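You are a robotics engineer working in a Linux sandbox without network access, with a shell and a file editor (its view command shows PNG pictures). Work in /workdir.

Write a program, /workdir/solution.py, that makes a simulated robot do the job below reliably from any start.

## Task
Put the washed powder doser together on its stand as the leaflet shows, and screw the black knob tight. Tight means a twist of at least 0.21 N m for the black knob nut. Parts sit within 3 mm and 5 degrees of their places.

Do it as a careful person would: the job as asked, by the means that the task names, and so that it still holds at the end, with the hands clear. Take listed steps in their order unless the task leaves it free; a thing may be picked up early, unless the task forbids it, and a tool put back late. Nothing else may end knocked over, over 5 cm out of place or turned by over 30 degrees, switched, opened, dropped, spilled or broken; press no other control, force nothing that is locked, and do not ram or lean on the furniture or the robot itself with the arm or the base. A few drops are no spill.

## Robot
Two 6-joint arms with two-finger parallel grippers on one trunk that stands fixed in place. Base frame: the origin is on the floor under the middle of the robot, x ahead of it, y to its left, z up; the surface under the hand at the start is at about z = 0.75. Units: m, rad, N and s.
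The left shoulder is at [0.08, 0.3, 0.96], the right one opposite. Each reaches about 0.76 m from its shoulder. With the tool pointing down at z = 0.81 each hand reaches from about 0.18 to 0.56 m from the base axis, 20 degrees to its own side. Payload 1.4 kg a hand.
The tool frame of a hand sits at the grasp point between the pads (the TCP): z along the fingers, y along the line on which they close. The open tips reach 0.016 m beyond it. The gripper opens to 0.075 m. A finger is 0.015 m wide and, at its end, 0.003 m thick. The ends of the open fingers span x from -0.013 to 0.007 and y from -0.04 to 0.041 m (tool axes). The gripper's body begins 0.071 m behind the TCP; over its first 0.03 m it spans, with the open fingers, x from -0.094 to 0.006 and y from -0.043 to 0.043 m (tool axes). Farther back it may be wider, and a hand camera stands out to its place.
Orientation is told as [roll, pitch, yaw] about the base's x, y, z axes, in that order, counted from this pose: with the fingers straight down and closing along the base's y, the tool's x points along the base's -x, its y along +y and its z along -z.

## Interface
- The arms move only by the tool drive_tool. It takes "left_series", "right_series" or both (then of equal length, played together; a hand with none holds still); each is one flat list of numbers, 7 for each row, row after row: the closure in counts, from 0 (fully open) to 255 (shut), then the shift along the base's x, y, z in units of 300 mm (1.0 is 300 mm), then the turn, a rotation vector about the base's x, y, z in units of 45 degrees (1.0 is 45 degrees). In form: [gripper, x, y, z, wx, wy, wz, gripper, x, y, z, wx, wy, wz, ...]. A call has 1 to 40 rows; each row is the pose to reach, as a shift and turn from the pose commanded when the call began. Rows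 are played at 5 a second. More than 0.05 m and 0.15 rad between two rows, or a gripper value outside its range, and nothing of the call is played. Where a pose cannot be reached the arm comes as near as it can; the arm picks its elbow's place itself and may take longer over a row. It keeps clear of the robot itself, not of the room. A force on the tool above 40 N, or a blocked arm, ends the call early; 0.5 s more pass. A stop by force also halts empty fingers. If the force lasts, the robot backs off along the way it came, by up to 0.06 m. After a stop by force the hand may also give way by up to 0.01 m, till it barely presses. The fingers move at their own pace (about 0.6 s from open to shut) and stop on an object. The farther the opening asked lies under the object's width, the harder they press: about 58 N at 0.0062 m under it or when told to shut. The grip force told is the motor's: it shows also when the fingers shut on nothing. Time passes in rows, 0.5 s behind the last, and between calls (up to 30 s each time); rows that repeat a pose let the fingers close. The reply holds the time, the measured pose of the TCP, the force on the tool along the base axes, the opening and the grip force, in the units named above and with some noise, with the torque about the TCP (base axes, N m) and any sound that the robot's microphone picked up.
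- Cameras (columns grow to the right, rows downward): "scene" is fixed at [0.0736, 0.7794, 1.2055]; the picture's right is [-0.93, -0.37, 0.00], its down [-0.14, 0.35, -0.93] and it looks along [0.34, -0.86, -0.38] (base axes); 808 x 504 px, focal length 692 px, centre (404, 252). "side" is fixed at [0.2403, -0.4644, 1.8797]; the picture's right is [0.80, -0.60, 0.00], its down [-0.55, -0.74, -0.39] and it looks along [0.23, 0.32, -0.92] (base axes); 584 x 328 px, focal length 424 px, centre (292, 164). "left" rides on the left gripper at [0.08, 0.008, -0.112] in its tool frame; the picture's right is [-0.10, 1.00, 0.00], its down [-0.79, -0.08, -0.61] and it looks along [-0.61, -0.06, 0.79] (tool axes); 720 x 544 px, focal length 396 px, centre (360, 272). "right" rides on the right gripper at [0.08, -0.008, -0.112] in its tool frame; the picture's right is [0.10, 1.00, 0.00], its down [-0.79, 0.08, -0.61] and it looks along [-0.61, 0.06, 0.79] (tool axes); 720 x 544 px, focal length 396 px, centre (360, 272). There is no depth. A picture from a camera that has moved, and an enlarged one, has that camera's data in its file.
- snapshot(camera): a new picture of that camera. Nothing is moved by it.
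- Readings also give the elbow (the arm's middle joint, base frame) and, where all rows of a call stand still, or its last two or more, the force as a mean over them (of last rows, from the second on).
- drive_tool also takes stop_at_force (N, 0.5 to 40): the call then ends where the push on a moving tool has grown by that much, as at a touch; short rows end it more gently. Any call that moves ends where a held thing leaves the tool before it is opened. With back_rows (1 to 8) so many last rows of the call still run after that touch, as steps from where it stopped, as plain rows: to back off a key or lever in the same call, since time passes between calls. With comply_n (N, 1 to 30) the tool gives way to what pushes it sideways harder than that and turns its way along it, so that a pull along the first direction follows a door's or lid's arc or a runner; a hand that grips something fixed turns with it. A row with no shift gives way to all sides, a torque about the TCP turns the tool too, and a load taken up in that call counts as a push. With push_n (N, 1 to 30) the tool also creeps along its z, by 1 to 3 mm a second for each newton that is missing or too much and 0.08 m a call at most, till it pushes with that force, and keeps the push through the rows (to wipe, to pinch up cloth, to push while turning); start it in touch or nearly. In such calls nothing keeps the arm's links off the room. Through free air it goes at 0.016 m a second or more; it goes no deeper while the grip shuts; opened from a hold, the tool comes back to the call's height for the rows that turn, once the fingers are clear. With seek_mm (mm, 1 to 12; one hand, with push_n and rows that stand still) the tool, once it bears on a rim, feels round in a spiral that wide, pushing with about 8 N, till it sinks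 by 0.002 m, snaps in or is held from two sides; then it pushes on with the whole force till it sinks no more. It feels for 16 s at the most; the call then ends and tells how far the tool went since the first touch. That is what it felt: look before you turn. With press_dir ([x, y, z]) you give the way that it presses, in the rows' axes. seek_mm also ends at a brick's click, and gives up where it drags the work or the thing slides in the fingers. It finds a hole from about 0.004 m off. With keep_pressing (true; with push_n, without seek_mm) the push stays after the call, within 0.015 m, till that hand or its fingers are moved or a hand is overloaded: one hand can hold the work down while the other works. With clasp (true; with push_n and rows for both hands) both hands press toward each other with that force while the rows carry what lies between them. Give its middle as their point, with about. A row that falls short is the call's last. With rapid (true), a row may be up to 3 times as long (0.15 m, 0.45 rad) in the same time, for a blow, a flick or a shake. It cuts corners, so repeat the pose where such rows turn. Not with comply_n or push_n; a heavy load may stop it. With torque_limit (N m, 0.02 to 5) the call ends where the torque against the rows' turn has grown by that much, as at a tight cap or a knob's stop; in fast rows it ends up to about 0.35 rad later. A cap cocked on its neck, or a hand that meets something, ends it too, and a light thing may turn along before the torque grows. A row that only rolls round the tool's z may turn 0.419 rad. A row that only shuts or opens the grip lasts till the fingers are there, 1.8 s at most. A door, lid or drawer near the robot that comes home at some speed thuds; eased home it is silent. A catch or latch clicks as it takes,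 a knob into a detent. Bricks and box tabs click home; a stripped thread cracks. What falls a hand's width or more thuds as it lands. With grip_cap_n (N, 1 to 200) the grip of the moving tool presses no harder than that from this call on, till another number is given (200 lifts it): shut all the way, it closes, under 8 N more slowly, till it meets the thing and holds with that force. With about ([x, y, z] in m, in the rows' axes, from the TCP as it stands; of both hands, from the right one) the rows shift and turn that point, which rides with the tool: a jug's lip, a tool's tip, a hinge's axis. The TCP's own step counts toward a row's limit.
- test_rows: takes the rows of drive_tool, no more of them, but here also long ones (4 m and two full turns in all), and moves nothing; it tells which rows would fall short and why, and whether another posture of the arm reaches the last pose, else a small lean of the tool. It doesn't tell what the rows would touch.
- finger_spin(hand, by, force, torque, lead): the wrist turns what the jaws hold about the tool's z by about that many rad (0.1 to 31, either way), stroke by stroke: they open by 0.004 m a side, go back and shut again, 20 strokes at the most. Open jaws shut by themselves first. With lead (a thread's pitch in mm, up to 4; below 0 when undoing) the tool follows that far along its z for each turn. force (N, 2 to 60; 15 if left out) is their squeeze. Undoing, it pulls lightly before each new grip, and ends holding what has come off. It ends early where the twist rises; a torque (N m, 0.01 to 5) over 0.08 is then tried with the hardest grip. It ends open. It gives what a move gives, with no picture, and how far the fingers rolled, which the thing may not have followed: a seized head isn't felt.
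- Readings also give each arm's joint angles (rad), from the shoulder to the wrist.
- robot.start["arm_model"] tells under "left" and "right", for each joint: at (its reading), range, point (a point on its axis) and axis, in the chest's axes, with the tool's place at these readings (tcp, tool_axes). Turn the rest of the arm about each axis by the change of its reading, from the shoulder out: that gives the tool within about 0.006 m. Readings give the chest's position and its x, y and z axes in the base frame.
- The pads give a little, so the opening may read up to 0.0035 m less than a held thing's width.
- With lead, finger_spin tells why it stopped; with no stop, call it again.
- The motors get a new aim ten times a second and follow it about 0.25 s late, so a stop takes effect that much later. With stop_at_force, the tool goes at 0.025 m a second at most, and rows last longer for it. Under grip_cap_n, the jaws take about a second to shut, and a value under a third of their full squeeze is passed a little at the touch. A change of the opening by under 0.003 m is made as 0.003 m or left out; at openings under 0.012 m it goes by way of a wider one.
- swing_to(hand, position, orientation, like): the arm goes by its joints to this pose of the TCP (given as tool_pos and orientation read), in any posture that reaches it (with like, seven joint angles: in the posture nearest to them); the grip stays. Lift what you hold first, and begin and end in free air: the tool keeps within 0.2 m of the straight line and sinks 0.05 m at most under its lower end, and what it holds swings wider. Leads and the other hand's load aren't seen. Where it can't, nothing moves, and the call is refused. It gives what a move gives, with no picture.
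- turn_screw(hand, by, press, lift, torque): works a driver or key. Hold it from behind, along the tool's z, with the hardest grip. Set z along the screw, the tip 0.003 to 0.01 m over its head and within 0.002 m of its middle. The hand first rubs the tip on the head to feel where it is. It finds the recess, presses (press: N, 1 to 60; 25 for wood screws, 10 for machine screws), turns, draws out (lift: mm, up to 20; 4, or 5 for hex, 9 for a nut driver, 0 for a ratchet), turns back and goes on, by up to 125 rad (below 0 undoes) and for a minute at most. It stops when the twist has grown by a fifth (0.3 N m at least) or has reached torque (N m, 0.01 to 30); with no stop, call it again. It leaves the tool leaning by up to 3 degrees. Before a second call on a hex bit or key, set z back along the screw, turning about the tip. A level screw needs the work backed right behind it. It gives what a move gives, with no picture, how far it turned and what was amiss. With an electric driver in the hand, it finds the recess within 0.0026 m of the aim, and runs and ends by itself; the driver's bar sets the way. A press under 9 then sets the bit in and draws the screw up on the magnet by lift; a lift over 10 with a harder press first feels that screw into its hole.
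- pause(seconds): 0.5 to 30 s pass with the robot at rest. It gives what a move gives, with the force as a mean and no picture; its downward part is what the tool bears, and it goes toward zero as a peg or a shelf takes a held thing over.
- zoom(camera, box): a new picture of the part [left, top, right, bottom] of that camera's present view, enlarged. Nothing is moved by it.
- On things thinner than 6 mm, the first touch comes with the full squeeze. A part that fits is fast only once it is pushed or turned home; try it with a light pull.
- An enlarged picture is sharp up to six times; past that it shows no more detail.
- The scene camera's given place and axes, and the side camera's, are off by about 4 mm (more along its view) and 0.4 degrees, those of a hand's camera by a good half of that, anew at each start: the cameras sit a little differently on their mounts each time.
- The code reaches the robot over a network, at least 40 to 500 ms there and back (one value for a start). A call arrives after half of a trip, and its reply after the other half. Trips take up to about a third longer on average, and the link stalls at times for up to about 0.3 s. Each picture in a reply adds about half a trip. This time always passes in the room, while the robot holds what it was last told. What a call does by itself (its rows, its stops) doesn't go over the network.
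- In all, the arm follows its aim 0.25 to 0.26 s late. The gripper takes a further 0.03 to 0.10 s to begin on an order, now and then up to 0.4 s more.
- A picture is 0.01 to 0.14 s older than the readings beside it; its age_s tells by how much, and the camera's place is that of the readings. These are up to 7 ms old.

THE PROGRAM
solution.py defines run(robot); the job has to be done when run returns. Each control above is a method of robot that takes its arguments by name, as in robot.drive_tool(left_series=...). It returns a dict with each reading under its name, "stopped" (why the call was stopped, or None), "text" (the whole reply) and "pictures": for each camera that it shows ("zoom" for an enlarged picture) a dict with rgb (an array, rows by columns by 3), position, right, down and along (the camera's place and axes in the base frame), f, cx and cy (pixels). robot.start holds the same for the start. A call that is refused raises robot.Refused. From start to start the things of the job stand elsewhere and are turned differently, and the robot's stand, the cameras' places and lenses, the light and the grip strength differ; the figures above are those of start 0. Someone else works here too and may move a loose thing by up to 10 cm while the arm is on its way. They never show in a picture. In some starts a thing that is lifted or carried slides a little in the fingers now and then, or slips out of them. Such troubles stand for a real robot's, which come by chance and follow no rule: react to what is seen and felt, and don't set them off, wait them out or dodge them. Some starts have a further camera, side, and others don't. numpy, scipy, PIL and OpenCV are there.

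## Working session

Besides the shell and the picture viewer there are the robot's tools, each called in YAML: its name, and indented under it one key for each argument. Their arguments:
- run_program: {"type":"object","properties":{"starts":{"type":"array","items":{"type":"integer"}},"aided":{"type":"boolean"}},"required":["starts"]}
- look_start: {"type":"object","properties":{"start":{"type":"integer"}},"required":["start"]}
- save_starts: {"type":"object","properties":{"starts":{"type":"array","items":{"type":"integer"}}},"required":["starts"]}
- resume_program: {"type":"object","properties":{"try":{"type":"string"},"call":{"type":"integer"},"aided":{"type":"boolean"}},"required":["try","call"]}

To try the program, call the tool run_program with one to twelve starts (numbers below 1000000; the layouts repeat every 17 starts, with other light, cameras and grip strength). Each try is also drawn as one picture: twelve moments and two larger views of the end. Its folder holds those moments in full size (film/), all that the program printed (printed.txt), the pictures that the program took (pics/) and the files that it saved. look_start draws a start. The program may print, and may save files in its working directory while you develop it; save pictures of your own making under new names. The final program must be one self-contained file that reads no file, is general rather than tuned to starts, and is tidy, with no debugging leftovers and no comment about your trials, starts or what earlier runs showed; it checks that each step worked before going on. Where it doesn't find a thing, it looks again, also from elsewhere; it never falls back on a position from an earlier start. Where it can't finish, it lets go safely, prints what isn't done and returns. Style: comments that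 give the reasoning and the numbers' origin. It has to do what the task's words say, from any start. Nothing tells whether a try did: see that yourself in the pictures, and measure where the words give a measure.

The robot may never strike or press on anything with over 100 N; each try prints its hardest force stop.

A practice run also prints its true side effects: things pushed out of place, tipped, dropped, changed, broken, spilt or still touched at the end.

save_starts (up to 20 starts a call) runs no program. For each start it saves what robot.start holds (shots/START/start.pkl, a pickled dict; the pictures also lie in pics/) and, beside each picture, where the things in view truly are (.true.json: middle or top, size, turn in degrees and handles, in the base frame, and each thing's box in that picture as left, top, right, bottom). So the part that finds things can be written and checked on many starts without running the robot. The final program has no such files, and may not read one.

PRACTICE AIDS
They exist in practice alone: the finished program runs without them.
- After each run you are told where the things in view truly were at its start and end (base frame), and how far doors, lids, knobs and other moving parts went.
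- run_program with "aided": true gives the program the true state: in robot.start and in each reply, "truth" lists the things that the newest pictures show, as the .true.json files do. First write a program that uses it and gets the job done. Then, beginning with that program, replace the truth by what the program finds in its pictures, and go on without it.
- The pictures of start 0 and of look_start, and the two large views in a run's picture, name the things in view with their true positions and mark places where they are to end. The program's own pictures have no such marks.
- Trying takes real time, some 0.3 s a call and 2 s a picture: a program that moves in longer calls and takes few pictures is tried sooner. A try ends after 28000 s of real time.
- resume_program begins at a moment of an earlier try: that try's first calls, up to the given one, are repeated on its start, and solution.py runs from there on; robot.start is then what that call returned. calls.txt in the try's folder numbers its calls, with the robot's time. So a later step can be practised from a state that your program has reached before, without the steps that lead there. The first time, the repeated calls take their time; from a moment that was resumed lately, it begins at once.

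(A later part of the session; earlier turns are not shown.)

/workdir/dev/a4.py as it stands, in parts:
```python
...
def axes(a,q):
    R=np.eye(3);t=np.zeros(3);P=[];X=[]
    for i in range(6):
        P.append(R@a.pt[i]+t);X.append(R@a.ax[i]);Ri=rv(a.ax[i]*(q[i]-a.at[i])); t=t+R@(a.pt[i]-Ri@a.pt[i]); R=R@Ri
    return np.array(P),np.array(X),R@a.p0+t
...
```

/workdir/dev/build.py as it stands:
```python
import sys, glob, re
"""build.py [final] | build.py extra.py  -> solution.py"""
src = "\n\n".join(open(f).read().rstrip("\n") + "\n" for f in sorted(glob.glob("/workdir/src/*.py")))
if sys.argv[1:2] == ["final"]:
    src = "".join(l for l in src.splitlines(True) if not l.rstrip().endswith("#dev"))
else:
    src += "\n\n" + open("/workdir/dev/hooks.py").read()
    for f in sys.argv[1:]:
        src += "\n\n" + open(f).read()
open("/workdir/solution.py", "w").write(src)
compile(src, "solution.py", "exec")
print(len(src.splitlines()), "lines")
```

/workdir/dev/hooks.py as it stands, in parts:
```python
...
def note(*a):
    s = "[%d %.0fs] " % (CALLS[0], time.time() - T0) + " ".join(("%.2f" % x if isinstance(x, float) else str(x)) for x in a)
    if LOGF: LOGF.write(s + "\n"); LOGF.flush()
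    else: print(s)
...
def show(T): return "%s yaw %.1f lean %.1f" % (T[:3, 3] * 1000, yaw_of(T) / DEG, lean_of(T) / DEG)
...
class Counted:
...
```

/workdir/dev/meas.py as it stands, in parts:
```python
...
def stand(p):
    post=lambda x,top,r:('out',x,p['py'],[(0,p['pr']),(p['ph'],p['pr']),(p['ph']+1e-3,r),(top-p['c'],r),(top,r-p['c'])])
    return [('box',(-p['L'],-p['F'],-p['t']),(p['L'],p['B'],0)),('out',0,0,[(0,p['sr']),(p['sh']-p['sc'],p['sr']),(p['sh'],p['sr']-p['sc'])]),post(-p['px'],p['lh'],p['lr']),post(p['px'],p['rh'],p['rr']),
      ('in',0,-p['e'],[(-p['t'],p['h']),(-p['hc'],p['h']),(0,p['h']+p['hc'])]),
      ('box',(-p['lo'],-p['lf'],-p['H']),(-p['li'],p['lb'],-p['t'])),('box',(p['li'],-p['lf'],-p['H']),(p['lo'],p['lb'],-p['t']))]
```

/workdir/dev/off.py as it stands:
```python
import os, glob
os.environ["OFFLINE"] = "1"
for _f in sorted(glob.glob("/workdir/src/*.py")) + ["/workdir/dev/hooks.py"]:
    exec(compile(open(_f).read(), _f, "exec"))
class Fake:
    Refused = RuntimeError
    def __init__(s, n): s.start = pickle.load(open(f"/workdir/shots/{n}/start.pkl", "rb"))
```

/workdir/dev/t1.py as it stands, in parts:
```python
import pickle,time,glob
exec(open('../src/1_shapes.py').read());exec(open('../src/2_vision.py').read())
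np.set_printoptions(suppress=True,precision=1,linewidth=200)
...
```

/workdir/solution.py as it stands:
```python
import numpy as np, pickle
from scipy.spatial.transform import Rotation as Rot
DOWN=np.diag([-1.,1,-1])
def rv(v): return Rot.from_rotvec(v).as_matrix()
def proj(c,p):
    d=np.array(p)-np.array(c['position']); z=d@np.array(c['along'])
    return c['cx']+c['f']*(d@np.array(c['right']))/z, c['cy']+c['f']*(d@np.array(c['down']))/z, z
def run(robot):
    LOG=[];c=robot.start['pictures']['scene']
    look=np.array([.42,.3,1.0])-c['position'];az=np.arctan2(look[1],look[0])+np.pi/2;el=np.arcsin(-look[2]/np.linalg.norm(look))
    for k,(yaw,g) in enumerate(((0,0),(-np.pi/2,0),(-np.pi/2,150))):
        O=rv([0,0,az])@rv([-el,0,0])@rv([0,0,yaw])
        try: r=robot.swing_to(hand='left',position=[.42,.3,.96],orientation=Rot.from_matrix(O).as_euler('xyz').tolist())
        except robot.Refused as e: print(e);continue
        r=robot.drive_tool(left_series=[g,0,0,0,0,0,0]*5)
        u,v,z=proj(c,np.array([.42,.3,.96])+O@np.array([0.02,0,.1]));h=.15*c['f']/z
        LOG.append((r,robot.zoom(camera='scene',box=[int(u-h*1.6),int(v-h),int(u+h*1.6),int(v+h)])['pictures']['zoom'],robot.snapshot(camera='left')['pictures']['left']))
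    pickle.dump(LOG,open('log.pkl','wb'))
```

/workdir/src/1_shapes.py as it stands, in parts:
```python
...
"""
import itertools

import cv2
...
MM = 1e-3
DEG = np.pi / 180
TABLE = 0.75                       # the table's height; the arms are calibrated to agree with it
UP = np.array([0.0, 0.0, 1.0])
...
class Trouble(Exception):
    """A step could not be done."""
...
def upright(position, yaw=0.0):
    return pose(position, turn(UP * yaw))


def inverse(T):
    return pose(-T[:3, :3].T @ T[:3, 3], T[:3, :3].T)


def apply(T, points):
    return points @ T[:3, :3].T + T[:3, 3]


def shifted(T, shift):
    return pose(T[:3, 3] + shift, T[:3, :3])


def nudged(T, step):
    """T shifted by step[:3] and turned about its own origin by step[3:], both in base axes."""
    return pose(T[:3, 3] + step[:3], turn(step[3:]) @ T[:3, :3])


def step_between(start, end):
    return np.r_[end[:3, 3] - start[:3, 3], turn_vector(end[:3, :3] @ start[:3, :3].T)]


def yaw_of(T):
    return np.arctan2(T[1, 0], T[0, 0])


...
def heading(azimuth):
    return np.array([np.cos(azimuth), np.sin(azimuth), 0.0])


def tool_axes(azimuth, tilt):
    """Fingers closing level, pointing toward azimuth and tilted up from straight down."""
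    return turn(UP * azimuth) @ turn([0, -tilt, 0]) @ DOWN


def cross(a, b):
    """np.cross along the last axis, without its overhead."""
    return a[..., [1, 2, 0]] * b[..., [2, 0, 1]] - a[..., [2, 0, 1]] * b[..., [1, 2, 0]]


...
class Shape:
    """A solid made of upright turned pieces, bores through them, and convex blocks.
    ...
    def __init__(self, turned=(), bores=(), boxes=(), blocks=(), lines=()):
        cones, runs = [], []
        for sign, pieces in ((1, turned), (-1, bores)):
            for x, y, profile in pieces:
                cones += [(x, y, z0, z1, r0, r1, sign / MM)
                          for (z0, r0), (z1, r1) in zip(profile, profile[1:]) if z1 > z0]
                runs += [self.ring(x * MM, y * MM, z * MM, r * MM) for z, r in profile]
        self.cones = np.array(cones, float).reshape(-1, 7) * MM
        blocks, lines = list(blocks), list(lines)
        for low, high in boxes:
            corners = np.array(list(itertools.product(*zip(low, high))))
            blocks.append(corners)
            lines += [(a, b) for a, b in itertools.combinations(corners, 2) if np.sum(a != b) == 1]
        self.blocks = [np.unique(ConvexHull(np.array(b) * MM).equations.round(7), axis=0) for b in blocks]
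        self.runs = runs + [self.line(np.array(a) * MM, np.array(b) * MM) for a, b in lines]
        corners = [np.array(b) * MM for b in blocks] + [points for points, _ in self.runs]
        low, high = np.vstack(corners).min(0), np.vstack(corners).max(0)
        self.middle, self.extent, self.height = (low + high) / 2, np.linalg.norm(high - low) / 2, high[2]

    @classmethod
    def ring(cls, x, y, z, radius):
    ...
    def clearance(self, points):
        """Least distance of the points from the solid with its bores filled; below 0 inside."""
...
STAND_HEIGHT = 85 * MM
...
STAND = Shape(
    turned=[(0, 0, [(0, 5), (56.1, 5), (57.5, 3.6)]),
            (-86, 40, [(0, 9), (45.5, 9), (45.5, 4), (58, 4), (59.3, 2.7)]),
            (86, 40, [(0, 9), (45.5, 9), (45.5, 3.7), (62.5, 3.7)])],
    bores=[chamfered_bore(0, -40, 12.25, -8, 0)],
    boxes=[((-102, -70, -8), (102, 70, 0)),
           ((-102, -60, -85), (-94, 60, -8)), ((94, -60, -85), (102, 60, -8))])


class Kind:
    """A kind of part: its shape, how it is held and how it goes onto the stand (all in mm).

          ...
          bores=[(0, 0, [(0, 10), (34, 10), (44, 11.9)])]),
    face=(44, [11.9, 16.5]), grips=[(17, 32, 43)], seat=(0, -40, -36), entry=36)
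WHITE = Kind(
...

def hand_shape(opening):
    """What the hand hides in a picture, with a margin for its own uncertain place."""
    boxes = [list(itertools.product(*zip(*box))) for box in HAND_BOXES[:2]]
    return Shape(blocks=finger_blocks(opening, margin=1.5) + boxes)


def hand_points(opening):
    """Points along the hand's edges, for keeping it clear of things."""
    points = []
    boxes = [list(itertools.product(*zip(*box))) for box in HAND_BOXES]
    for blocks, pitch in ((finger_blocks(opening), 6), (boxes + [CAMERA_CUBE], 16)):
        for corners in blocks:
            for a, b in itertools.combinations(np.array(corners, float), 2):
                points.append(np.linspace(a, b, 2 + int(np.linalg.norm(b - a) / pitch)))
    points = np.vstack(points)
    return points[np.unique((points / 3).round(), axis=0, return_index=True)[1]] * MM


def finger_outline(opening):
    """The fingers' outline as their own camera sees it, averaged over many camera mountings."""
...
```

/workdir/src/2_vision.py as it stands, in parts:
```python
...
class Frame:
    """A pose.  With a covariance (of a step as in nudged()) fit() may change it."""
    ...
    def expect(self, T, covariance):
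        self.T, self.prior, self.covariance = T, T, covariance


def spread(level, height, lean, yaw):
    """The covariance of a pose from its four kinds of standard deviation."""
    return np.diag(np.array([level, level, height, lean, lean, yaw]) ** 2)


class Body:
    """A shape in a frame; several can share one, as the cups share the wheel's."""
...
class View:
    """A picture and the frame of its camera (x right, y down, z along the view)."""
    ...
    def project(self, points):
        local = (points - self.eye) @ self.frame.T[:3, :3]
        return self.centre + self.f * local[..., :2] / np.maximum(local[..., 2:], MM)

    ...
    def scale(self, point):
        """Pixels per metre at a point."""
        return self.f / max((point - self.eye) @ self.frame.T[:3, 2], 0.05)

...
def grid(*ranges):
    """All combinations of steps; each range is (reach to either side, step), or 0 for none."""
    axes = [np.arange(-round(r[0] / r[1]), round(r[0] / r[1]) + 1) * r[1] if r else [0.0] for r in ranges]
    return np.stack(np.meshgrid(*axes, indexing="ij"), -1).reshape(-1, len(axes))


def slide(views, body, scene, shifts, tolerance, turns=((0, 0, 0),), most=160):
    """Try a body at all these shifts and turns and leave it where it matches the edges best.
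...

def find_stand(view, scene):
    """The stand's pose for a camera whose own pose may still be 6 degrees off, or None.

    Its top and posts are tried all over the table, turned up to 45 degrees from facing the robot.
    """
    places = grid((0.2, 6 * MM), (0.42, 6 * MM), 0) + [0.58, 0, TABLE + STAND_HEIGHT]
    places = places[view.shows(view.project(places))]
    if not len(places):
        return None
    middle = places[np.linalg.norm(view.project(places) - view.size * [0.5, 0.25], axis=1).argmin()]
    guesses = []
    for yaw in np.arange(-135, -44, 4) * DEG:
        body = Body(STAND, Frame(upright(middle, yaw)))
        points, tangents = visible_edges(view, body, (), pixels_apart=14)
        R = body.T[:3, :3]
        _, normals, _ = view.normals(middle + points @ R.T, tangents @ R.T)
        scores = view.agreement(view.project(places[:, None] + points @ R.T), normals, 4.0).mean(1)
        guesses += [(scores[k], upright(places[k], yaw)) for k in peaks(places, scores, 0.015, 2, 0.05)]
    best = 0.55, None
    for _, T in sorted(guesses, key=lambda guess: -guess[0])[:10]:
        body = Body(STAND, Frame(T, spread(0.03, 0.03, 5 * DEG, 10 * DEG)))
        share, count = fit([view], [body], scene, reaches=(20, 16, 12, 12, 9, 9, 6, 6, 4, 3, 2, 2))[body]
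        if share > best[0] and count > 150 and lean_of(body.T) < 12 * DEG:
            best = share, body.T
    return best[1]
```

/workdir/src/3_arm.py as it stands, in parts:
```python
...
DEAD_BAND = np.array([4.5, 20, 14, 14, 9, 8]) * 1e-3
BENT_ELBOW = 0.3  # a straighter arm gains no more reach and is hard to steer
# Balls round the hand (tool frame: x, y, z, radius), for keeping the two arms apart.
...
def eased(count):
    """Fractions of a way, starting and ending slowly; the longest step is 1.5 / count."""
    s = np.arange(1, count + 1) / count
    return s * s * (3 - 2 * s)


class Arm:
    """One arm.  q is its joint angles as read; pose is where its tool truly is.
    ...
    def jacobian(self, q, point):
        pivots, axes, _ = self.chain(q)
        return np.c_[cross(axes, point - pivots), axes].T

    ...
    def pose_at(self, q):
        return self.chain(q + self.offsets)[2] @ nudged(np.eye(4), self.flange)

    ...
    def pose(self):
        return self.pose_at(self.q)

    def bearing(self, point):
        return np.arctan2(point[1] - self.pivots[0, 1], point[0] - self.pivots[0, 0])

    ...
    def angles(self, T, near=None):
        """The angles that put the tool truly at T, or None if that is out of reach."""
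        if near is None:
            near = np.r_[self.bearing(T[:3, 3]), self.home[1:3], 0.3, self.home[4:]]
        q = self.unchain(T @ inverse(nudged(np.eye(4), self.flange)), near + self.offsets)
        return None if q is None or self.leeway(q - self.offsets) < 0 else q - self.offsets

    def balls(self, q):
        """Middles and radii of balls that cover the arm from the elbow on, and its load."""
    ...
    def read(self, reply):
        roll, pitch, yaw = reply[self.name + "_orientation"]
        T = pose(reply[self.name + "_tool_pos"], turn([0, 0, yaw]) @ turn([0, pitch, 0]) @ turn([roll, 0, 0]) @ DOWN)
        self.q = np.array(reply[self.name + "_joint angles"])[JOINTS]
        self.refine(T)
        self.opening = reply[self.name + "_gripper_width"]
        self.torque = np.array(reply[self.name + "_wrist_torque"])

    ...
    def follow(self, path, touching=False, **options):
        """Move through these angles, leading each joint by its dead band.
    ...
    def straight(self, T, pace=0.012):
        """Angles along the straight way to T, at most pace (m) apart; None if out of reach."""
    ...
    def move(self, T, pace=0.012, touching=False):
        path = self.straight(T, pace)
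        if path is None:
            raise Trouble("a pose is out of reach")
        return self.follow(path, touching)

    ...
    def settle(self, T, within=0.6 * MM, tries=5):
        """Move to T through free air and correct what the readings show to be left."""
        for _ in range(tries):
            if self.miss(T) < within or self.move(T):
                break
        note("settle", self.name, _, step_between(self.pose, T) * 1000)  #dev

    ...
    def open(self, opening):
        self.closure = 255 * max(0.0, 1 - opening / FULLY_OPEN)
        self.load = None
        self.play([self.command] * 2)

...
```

```bash
cd /workdir && python3 - <<'E'
import re
p='src/3_arm.py';s=open(p).read()
s=s.replace("BENT_ELBOW = 0.3  # a straighter arm gains no more reach and is hard to steer","BENT_ELBOW = 0.55  # the arm is straight at 0.24; the last 0.3 rad add only 6 mm of reach")
open(p,'w').write(s)
p='src/1_shapes.py';s=open(p).read()
s=s.replace("""        self.middle, self.extent, self.height = (low + high) / 2, np.linalg.norm(high - low) / 2, high[2]
""","""        self.middle, self.extent, self.height = (low + high) / 2, np.linalg.norm(high - low) / 2, high[2]
        self.points = np.vstack([points[::12] for points, _ in self.runs] or corners)
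""")
s=s.replace("""           ((-102, -60, -85), (-94, 60, -8)), ((94, -60, -85), (102, 60, -8))])
""","""           ((-102, -60, -85), (-94, 60, -8)), ((94, -60, -85), (102, 60, -8))])
# Behind the stand the leaflet leans back and the powder tubs stand; the hands keep out of there.
BACKDROP = Shape(blocks=[[(x, y, z) for x in (40, 650) for y, z in ((88, -85), (185, 225), (260, 225), (260, -85))],
                         list(itertools.product((-650, 40), (103, 260), (-85, 32)))])
""")
s=s.replace("grips=[(17, 32, 43)]","grips=[(17, 35, 43)]")
open(p,'w').write(s)
E
cat > src/4_workplace.py <<'E'
# ------------------------------------------------------------------------------------ workplace

ROOMY = 30 * MM  # gaps beyond this aren't told apart
GOOD_FIT = 0.6   # share of edge points found; a true match has about 0.8, a chance one 0.4


def gap(points, bodies):
    """Least distance of the points from the table and from these bodies."""
    least = min(ROOMY, points[:, 2].min() - TABLE)
    for body in bodies:
        near = points[np.linalg.norm(points - body.middle, axis=1) < body.shape.extent + ROOMY]
        if len(near):
            least = min(least, body.shape.clearance(apply(inverse(body.T), near)))
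    return least


def gap_between(balls, others):
    distances = np.linalg.norm(balls[0][:, None] - others[0], axis=2)
    return (distances - balls[1][:, None] - others[1]).min()


def viewpoint(arm, point, azimuth, elevation, distance):
    """A tool pose whose camera has the point 17 degrees off the tool's z, clear of the fingers."""
    R = tool_axes(azimuth, 73 * DEG - elevation)
    eye = point - distance * (heading(azimuth) * np.cos(elevation) - UP * np.sin(elevation))
    return pose(eye - R @ arm.mount[:3, 3], R)


class Workplace:
    """Both arms and all that is known of the table: the stand, the loose parts, the fitted ones."""

    def __init__(self, robot):
        self.arms = [Arm(robot, "left"), Arm(robot, "right")]
        self.stand, self.backdrop = None, None
        self.loose, self.fitted = [], []
        self.sightings = []  # (arm, its angles, its camera's pose in the stand's frame, covariance)

    def other(self, arm):
        return self.arms[arm is self.arms[0]]

    def built(self):
        return [self.stand, *self.fitted] if self.stand else []

    def obstacles(self, but=None):
        return [body for body in (*self.built(), self.backdrop, *self.loose) if body and body is not but]

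    def scene(self):
        """All that can hide something in a picture."""
        return self.built() + self.loose + [Body(hand_shape(round(arm.opening, 3)), Frame(arm.pose)) for arm in self.arms]

    # Getting about

    def room(self, arm, q, opening):
        """The least gap that the hand and its load leave to anything at these angles."""
        T = arm.pose_at(q)
        points = apply(T, hand_points(round(opening, 3)))
        if arm.load:
            points = np.vstack([points, apply(T @ arm.grasp, arm.load.shape.points)])
        other = self.other(arm)
        return min(gap(points, self.obstacles()), gap_between(arm.balls(q), other.balls(other.q)))

    def raised(self, arm, q, height):
        """Angles with the tool lifted to this height, drawn back where its reach ends."""
        T = arm.pose_at(q)
        for back in np.arange(0, 0.16, 0.02):
            above = arm.angles(shifted(T, UP * max(height - T[2, 3], 0) - back * heading(arm.bearing(T[:3, 3]))), q)
            if above is not None:
                return above
        return q

    def route(self, arm, goal):
        """A path of angles to the goal that keeps 15 mm clear, by the lowest way that does."""
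        need = min(15 * MM, *(self.room(arm, q, arm.opening) - 2 * MM for q in (arm.q, goal)))
        ways = [[]]
        for height in TABLE + np.array([0.1, 0.18, 0.24, 0.3]):
            up, over = self.raised(arm, arm.q, height), self.raised(arm, goal, height)
            ways += [[up], [over], [up, over]]
        ways.append([up, self.parked(arm), over])
        for way in ways:
            path = []
            for a, b in zip([arm.q, *way], [*way, goal]):
                step = step_between(arm.pose_at(a), arm.pose_at(b))
                length = max(np.linalg.norm(step[:3]), 0.3 * np.linalg.norm(step[3:]), 0.2 * np.abs(b - a).max())
                if length > MM:
                    path += list(a + np.outer(eased(2 + int(length / 0.022)), b - a))
            if all(self.room(arm, q, arm.opening) > need for q in path[len(path) // 2:] + path[:len(path) // 2]):
                return path
        return None

    def travel(self, arm, goal):
        """Go to these angles through free air; the other arm makes room if it has to."""
        other = self.other(arm)
        path = self.route(arm, goal) if gap_between(arm.balls(goal), other.balls(other.q)) > 10 * MM else None
        if path is None and not other.load and np.abs(other.q - self.parked(other)).max() > 0.1:
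            other.follow(self.route(other, self.parked(other)) or [other.q])
            path = self.route(arm, goal)
        if path is None:
            raise Trouble("there is no free way for the %s hand" % arm.name)
        return arm.follow(path) if path else None

    def parked(self, arm):
        """Angles that have the hand high up on its own side."""
        return arm.angles(pose([0.33, arm.side * 0.38, 1.02], tool_axes(arm.side * 10 * DEG, 30 * DEG)))

    # Seeing

    def look(self, arm, at=None, width=None):
        """A view from a hand's camera; enlarged, if a point and a width (m) to show are given."""
        box = None
        if at is not None:
            whole = arm.whole_view
            whole.frame = Frame(arm.pose @ arm.mount)
            half = np.minimum(whole.size / whole.size[0] * whole.scale(at) * width, whole.size) / 2
            middle = np.clip(whole.project(at), half, whole.size - half)
            box = [int(x) for x in (*(middle - half), *(middle + half))]
        picture = arm.picture(box)
        view = View(picture, Frame(arm.pose @ arm.mount))
        view.arm, view.q = arm, arm.q
        if box is None:
            arm.whole_view = copy.copy(view)
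        return view

    def find_fingers(self, arm, views):
        """Correct the camera's place on the hand by where the open fingers show in its pictures."""
        views = [copy.copy(view) for view in views]
        for view in views:
            view.frame = Frame(arm.given_mount)
        fingers = Body(finger_outline(arm.opening), Frame(np.eye(4)))
        slide(views, fingers, (), grid(*[(8 * MM, MM)] * 3), 0.7 * MM)
        fingers.frame.expect(fingers.T, spread(3 * MM, 3 * MM, 1e-4, 1e-4))
        share, _ = fit(views, [fingers], reaches=(4, 3, 2, 2))[fingers]
        note("fingers", arm.name, fingers.T[:3, 3] * 1000, share)  #dev
        if share > 0.35:
            arm.mount = shifted(arm.given_mount, -fingers.T[:3, 3])

    def sight(self, view):
        """Keep where a view that was fitted to the stand had its camera."""
        self.sightings.append((view.arm, view.q, inverse(self.stand.T) @ view.frame.T, view.frame.posterior))

    def calibrate(self, with_stand=False):
        """Find the joints' offsets that explain all sightings, and at first the stand's place too.

        The joints' zeros are off by about 0.03 rad and have 0.002 rad of play; the cameras are
        turned on their mounts by about 0.3 degrees.  The stand is level and of known height.
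        """
        doubt = np.r_[np.tile(np.r_[[0.03] * 6, [0.7 * MM] * 3, [0.3 * DEG] * 3], 2), [1 if with_stand else 1e-9] * 3]
        for _ in range(4 if with_stand else 1):
            normal = np.diag(doubt ** -2)
            pull = -normal @ np.concatenate([x for arm in self.arms for x in (arm.offsets, arm.flange)] + [np.zeros(3)])
            for arm, q, seen, covariance in self.sightings:
                tool, seen = arm.pose_at(q), self.stand.T @ seen
                eye, R, first = seen[:3, 3], tool[:3, :3], 12 * self.arms.index(arm)
                J = np.zeros((6, 27))
                J[:, first:first + 6] = joints = arm.jacobian(q + arm.offsets, eye)
                J[:3, first + 6:first + 9] = R
                J[:, first + 9:first + 12] = np.c_[cross(R.T, eye - tool[:3, 3]), R.T].T
                J[:2, 24:26] = -np.eye(2)
                J[:, 26] = -np.r_[cross(UP, eye - self.stand.T[:3, 3]), UP]
                weight = np.linalg.inv(4 * covariance + 0.002 ** 2 * joints @ joints.T
                                       + spread(0.4 * MM, 0.4 * MM, 0.001, 0.001))
                miss = step_between(tool @ arm.mount, seen)
                weight /= 1 + (miss @ weight @ miss / 30) * (not with_stand)  # a wrong fit counts little
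                normal += J.T @ weight @ J
                pull += J.T @ weight @ miss
            step = np.linalg.solve(normal, pull)
            for arm, change in zip(self.arms, step[:24].reshape(2, 12)):
                arm.offsets, arm.flange = arm.offsets + change[:6], arm.flange + change[6:]
            self.stand.frame.T = nudged(self.stand.T, np.r_[step[24:26], 0, 0, 0, step[26]])

    def sight_stand(self, view):
        """Find the stand in a view from an arm that isn't calibrated yet."""
        T = find_stand(view, self.scene()[-2:])
        note("find_stand", view.arm.name, None if T is None else show(T))  #dev
        if T is None:
            return False
        if not self.stand:
            self.stand = Body(STAND, Frame(upright([*T[:2, 3], TABLE + STAND_HEIGHT], yaw_of(T))))
            self.backdrop = Body(BACKDROP, self.stand.frame)
        view.frame.expect(self.stand.T @ inverse(T) @ view.frame.T, spread(0.01, 0.01, 2 * DEG, 2 * DEG))
        fit([view], [self.stand], self.scene(), reaches=(3, 2))
        self.sight(view)
        self.calibrate(with_stand=True)
        return True

    def survey(self):
        """Look the table over with both hands: calibrate the arms and find the loose parts."""
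        views = []
        for arm in self.arms:  # straight up first: what lies below is not known yet
            arm.move(shifted(arm.pose, [-0.04, 0, 0.09]), pace=0.03)
            self.travel(arm, self.parked(arm))
        for arm in self.arms:
            own = []
            for azimuth, tilt in ((35, 25), (55, 25), (15, 25), (35, 5), (35, 45)):
                self.travel(arm, arm.angles(pose([0.38, arm.side * 0.16, 1.02], tool_axes(-arm.side * azimuth * DEG, tilt * DEG))))
                own.append(self.look(arm))
                if self.sight_stand(own[-1]):
                    break
            else:
                raise Trouble("the stand was not found")
            # Unlike postures tell the joints' offsets apart.
            middle = apply(self.stand.T, [0, 0, 0.01])
            for turned, elevation, distance in ((25, 28, 0.3), (-20, 30, 0.27), (0, 50, 0.33)):
                azimuth = arm.bearing(middle) + arm.side * turned * DEG
                goals = (arm.angles(viewpoint(arm, middle, azimuth, (elevation - lower) * DEG, distance + lower * 0.004))
                         for lower in range(0, 16, 3))
                goal = next((q for q in goals if q is not None), None)
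                if goal is not None:
                    self.travel(arm, goal)
                    own.append(self.look(arm))
                    self.sight_stand(own[-1])
            for place, azimuth, tilt in TABLE_VIEWS[:2]:
                own.append(self.look_over(arm, place, azimuth, tilt))
            self.find_fingers(arm, own)
            views += own
        self.calibrate(with_stand=True)
        note("stand", show(self.stand.T), [(a.offsets * 1000, a.flange * 1000) for a in self.arms])  #dev
        for view in views:
            view.frame = Frame(view.arm.pose_at(view.q) @ view.arm.mount)
        return views

    def look_over(self, arm, place, azimuth, tilt):
        x, y, z = place
        self.travel(arm, arm.angles(pose([x, arm.side * y, z], tool_axes(arm.side * azimuth * DEG, tilt * DEG))))
        return self.look(arm)


# Tool poses (place, azimuth, tilt; as for the left hand) that between them show the whole table.
TABLE_VIEWS = [((0.36, 0.2, 0.97), -10, 5), ((0.44, 0.36, 0.98), 0, 22),
               ((0.26, 0.42, 0.97), 20, 0), ((0.4, 0.04, 0.98), -35, 15), ((0.24, 0.12, 0.97), -20, -5),
               ((0.44, 0.5, 1.0), 15, 30), ((0.46, 0.2, 1.02), 5, 35)]
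E
python3 - <<'E'
p='/workdir/src/1_shapes.py';s=open(p).read()
s=s.replace("import itertools\n","import copy\nimport functools\nimport itertools\n")
s=s.replace("def hand_shape(","@functools.lru_cache(None)\ndef hand_shape(").replace("def hand_points(","@functools.lru_cache(None)\ndef hand_points(")
open(p,'w').write(s)
E
cat > dev/r1.py <<'E'
def run(robot):
    w = Workplace(Counted(robot))
    views = w.survey()
    for v in views: v.maps = {}; v.image = v.slopes = v.strength = None
    for a in w.arms: a.whole_view = None
    D = dict(stand=w.stand.T, views=[(v.arm.name, v.rgb, v.f, v.centre, v.frame.T, v.arm.pose_at(v.q)) for v in views])
    pickle.dump(D, open("survey.pkl", "wb"))
    for arm, q, seen, c in w.sightings:
        note("resid", arm.name, step_between(arm.pose_at(q) @ arm.mount, w.stand.T @ seen) * 1000)
    arm = w.arms[1]
    p = apply(w.stand.T, [0, 0, .12]); R = tool_axes(arm.bearing(p), 55 * DEG)
    w.travel(arm, arm.angles(pose(p, R)))
    for d in ((0, 0, 0), (0, 0, -12), (1, 0, -13), (0, 1, -14), (-1, -1, -14), (-1, -1, -24), (2, 0, -24), (2, 0, -10), (0, 0, -10)):
        arm.settle(pose(p + np.array(d) * MM, R), within=0.3 * MM, tries=6)
E
python3 dev/build.py dev/r1.py && cd dev && python3 - <<'E'
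exec(open('off.py').read())
w=Workplace(Fake(0))
for a in w.arms:
    print(w.parked(a)*1000, a.straight(shifted(a.pose,[-.04,0,.09])) is not None)
    for (x,y,z),az,t in TABLE_VIEWS+[((.38,.16,1.02),-az,t) for az,t in ((35, 25), (55, 25), (15, 25), (35, 5), (35, 45))]:
        q=a.angles(pose([x,a.side*y,z],tool_axes(a.side*az*DEG,t*DEG)));print(x,y,z,az,t,None if q is None else q*1000)
E
```

```text
1166 lines
[-309.2 -267.4 1937.1  952.3 1503.7 -116.7] True
0.36 0.2 0.97 -10 5 [ 309.8  255.1 1565.1 1235.0 1582.6  134.8]
0.44 0.36 0.98 0 22 [-165.5  243.7 1554.9  963.8 1509.1 -153.6]
0.26 0.42 0.97 20 0 [-509.9   17.0 1848.4 1276.2 1570.8 -160.8]
0.4 0.04 0.98 -35 15 [ 653.3  555.2 1100.3 1224.5 1581.8   41.0]
0.24 0.12 0.97 -20 -5 [ 706.0  162.5 1708.0 1352.9 1540.4  355.7]
0.44 0.5 1.0 15 30 [-510.1  298.7 1440.3  892.5 1447.7 -216.1]
0.46 0.2 1.02 5 35 [ 299.8  172.3 1545.9  848.1 1789.1  322.3]
0.38 0.16 1.02 -35 25 [ 394.1   71.2 1607.7 1035.4 1479.9 -196.9]
0.38 0.16 1.02 -55 25 [ 363.9  103.7 1565.5 1104.2 1331.3 -551.1]
0.38 0.16 1.02 -15 25 [ 427.3   69.2 1610.3 1031.1 1640.5  150.3]
0.38 0.16 1.02 -35 5 None
0.38 0.16 1.02 -35 45 [ 348.6 -223.9 2017.5  580.0 1386.5 -187.5]
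[-310.6 -266.7 1936.4  952.5 1502.8 -118.1] True
0.36 0.2 0.97 -10 5 [ 308.7  254.7 1565.5 1235.1 1582.4  133.6]
0.44 0.36 0.98 0 22 [-166.5  244.3 1554.1  964.3 1508.6 -154.6]
0.26 0.42 0.97 20 0 [-511.0   18.0 1847.6 1276.3 1570.8 -162.0]
0.4 0.04 0.98 -35 15 [ 652.6  554.3 1101.5 1224.3 1581.5   40.3]
0.24 0.12 0.97 -20 -5 [ 704.9  161.6 1709.2 1352.9 1540.4  354.6]
0.44 0.5 1.0 15 30 [-510.9  299.8 1438.6  893.3 1447.2 -216.9]
0.46 0.2 1.02 5 35 [ 298.7  171.9 1546.3  848.1 1788.4  321.3]
0.38 0.16 1.02 -35 25 [ 393.1   70.9 1607.9 1035.8 1479.3 -197.9]
0.38 0.16 1.02 -55 25 [ 363.1  103.5 1565.5 1104.7 1330.9 -552.1]
0.38 0.16 1.02 -15 25 [ 426.1   68.7 1610.8 1031.2 1639.9  149.1]
0.38 0.16 1.02 -35 5 None
0.38 0.16 1.02 -35 45 [ 347.4 -224.1 2017.4  580.7 1385.5 -188.5]
```

```bash
cd /workdir && python3 - <<'E'
p='src/3_arm.py';s=open(p).read()
s=s.replace("near = np.r_[self.bearing(T[:3, 3]), self.home[1:3], 0.3, self.home[4:]]","near = np.r_[self.bearing(T[:3, 3]) * self.axes[0, 2], self.home[1:3], 0.5, self.home[4:]]")
open(p,'w').write(s)
p='src/4_workplace.py';s=open(p).read()
s=s.replace("""((35, 25), (55, 25), (15, 25), (35, 5), (35, 45)):
                self.travel(arm, arm.angles(pose([0.38, arm.side * 0.16, 1.02], tool_axes(-arm.side * azimuth * DEG, tilt * DEG))))
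                own.append(self.look(arm))
""","""((-35, 25), (-55, 25), (-15, 25), (-35, 14), (-35, 42)):
                own.append(self.look_over(arm, (0.38, 0.16, 1.02), azimuth, tilt))
""")
s=s.replace("""        self.travel(arm, arm.angles(pose([x, arm.side * y, z], tool_axes(arm.side * azimuth * DEG, tilt * DEG))))
""","""        goals = (arm.angles(pose([x, arm.side * y, z], tool_axes(arm.side * azimuth * DEG, (tilt + more) * DEG)))
                 for more in range(0, 40, 4))
        self.travel(arm, next(q for q in goals if q is not None))
""")
open(p,'w').write(s)
E
python3 dev/build.py dev/r1.py
```

```text
1167 lines
```

run_program:
  starts: [0,11,7]

```text
start 0: the program ran to its end; ended at 158 s after 80 calls; force stops 0; side effects: none; picture: runs/007_start0/film.png
truly, at the start (base frame, m): outlet spout middle [0.386, 0.071, 0.772], turned -69.0 degrees; white wear plate middle [0.59, 0.178, 0.765], turned -64.0 degrees; blue cup wheel middle [0.456, 0.236, 0.762], turned -83.0 degrees; measuring cup middle [0.44, -0.146, 0.768], turned -95.0 degrees; measuring cup middle [0.41, -0.291, 0.768], turned -80.0 degrees; measuring cup middle [0.423, -0.345, 0.768], turned -77.0 degrees; yellow top plate middle [0.577, -0.307, 0.764], turned -113.0 degrees; powder hopper middle [0.548, -0.474, 0.791], turned -2.0 degrees; black knob nut middle [0.457, 0.0, 0.761], turned 116.0 degrees; leaflet middle [0.73, -0.394, 0.899], turned -91.0 degrees; berry powder tub middle [0.738, 0.276, 0.806], turned -94.0 degrees; orange powder tub middle [0.737, 0.151, 0.806], turned -106.0 degrees
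truly, at the end (base frame, m): outlet spout middle [0.386, 0.071, 0.772], turned -69.0 degrees; white wear plate middle [0.59, 0.178, 0.765], turned -64.0 degrees; blue cup wheel middle [0.456, 0.236, 0.762], turned -83.0 degrees; measuring cup middle [0.44, -0.146, 0.768], turned -95.0 degrees; measuring cup middle [0.41, -0.291, 0.768], turned -80.0 degrees; measuring cup middle [0.423, -0.345, 0.768], turned -77.0 degrees; yellow top plate middle [0.577, -0.307, 0.764], turned -113.0 degrees; powder hopper middle [0.548, -0.474, 0.791], turned -2.0 degrees; black knob nut middle [0.457, 0.0, 0.761], turned 116.0 degrees; orange powder tub middle [0.737, 0.151, 0.806], turned -106.0 degrees; leaflet middle [0.73, -0.394, 0.899], turned -91.0 degrees; berry powder tub middle [0.738, 0.276, 0.806], turned -94.0 degrees

start 11: the program ran to its end; ended at 177 s after 85 calls; force stops 0; side effects: none; picture: runs/007_start11/film.png
truly, at the start (base frame, m): outlet spout middle [0.497, 0.004, 0.772], turned -111.0 degrees; white wear plate middle [0.626, -0.019, 0.765], turned -70.0 degrees; blue cup wheel middle [0.529, 0.114, 0.762], turned -87.0 degrees; measuring cup middle [0.341, -0.315, 0.768], turned -76.0 degrees; measuring cup middle [0.393, -0.361, 0.768], turned -132.0 degrees; measuring cup middle [0.384, -0.419, 0.768], turned -74.0 degrees; yellow top plate middle [0.502, -0.444, 0.764], turned -121.0 degrees; powder hopper middle [0.436, -0.592, 0.791], turned -9.0 degrees; black knob nut middle [0.396, -0.119, 0.761], turned 60.0 degrees; leaflet middle [0.627, -0.572, 0.899], turned -103.0 degrees
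truly, at the end (base frame, m): outlet spout middle [0.497, 0.004, 0.772], turned -111.0 degrees; white wear plate middle [0.626, -0.019, 0.765], turned -70.0 degrees; blue cup wheel middle [0.529, 0.114, 0.762], turned -87.0 degrees; measuring cup middle [0.341, -0.315, 0.768], turned -76.0 degrees; measuring cup middle [0.393, -0.361, 0.768], turned -132.0 degrees; measuring cup middle [0.384, -0.419, 0.768], turned -74.0 degrees; yellow top plate middle [0.502, -0.444, 0.764], turned -121.0 degrees; powder hopper middle [0.436, -0.592, 0.791], turned -9.0 degrees; black knob nut middle [0.396, -0.119, 0.761], turned 60.0 degrees; orange powder tub middle [0.768, -0.05, 0.806], turned -120.0 degrees; leaflet middle [0.627, -0.572, 0.899], turned -103.0 degrees; berry powder tub middle [0.799, 0.071, 0.806], turned -108.0 degrees

start 7: the program ran to its end; ended at 156 s after 83 calls; force stops 0; side effects: none; picture: runs/007_start7/film.png
truly, at the start (base frame, m): outlet spout middle [0.435, 0.211, 0.772], turned -58.0 degrees; white wear plate middle [0.559, 0.276, 0.765], turned -45.0 degrees; blue cup wheel middle [0.393, 0.34, 0.762], turned -63.0 degrees; measuring cup middle [0.43, -0.04, 0.768], turned -82.0 degrees; measuring cup middle [0.451, -0.112, 0.768], turned -80.0 degrees; measuring cup middle [0.508, -0.131, 0.768], turned -80.0 degrees; yellow top plate middle [0.623, -0.148, 0.764], turned -80.0 degrees; powder hopper middle [0.62, -0.365, 0.791], turned 23.0 degrees; black knob nut middle [0.41, 0.132, 0.761], turned 126.0 degrees; berry powder tub middle [0.669, 0.43, 0.806], turned -79.0 degrees; orange powder tub middle [0.699, 0.308, 0.806], turned -91.0 degrees; leaflet middle [0.826, -0.223, 0.899], turned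 -74.0 degrees
truly, at the end (base frame, m): outlet spout middle [0.435, 0.211, 0.772], turned -58.0 degrees; white wear plate middle [0.559, 0.276, 0.765], turned -45.0 degrees; blue cup wheel middle [0.393, 0.34, 0.762], turned -63.0 degrees; measuring cup middle [0.43, -0.04, 0.768], turned -82.0 degrees; measuring cup middle [0.451, -0.112, 0.768], turned -80.0 degrees; measuring cup middle [0.508, -0.131, 0.768], turned -80.0 degrees; yellow top plate middle [0.623, -0.148, 0.764], turned -80.0 degrees; powder hopper middle [0.62, -0.365, 0.791], turned 23.0 degrees; black knob nut middle [0.41, 0.132, 0.761], turned 126.0 degrees; berry powder tub middle [0.669, 0.43, 0.806], turned -79.0 degrees; orange powder tub middle [0.699, 0.308, 0.806], turned -91.0 degrees; leaflet middle [0.826, -0.223, 0.899], turned -74.0 degrees
```

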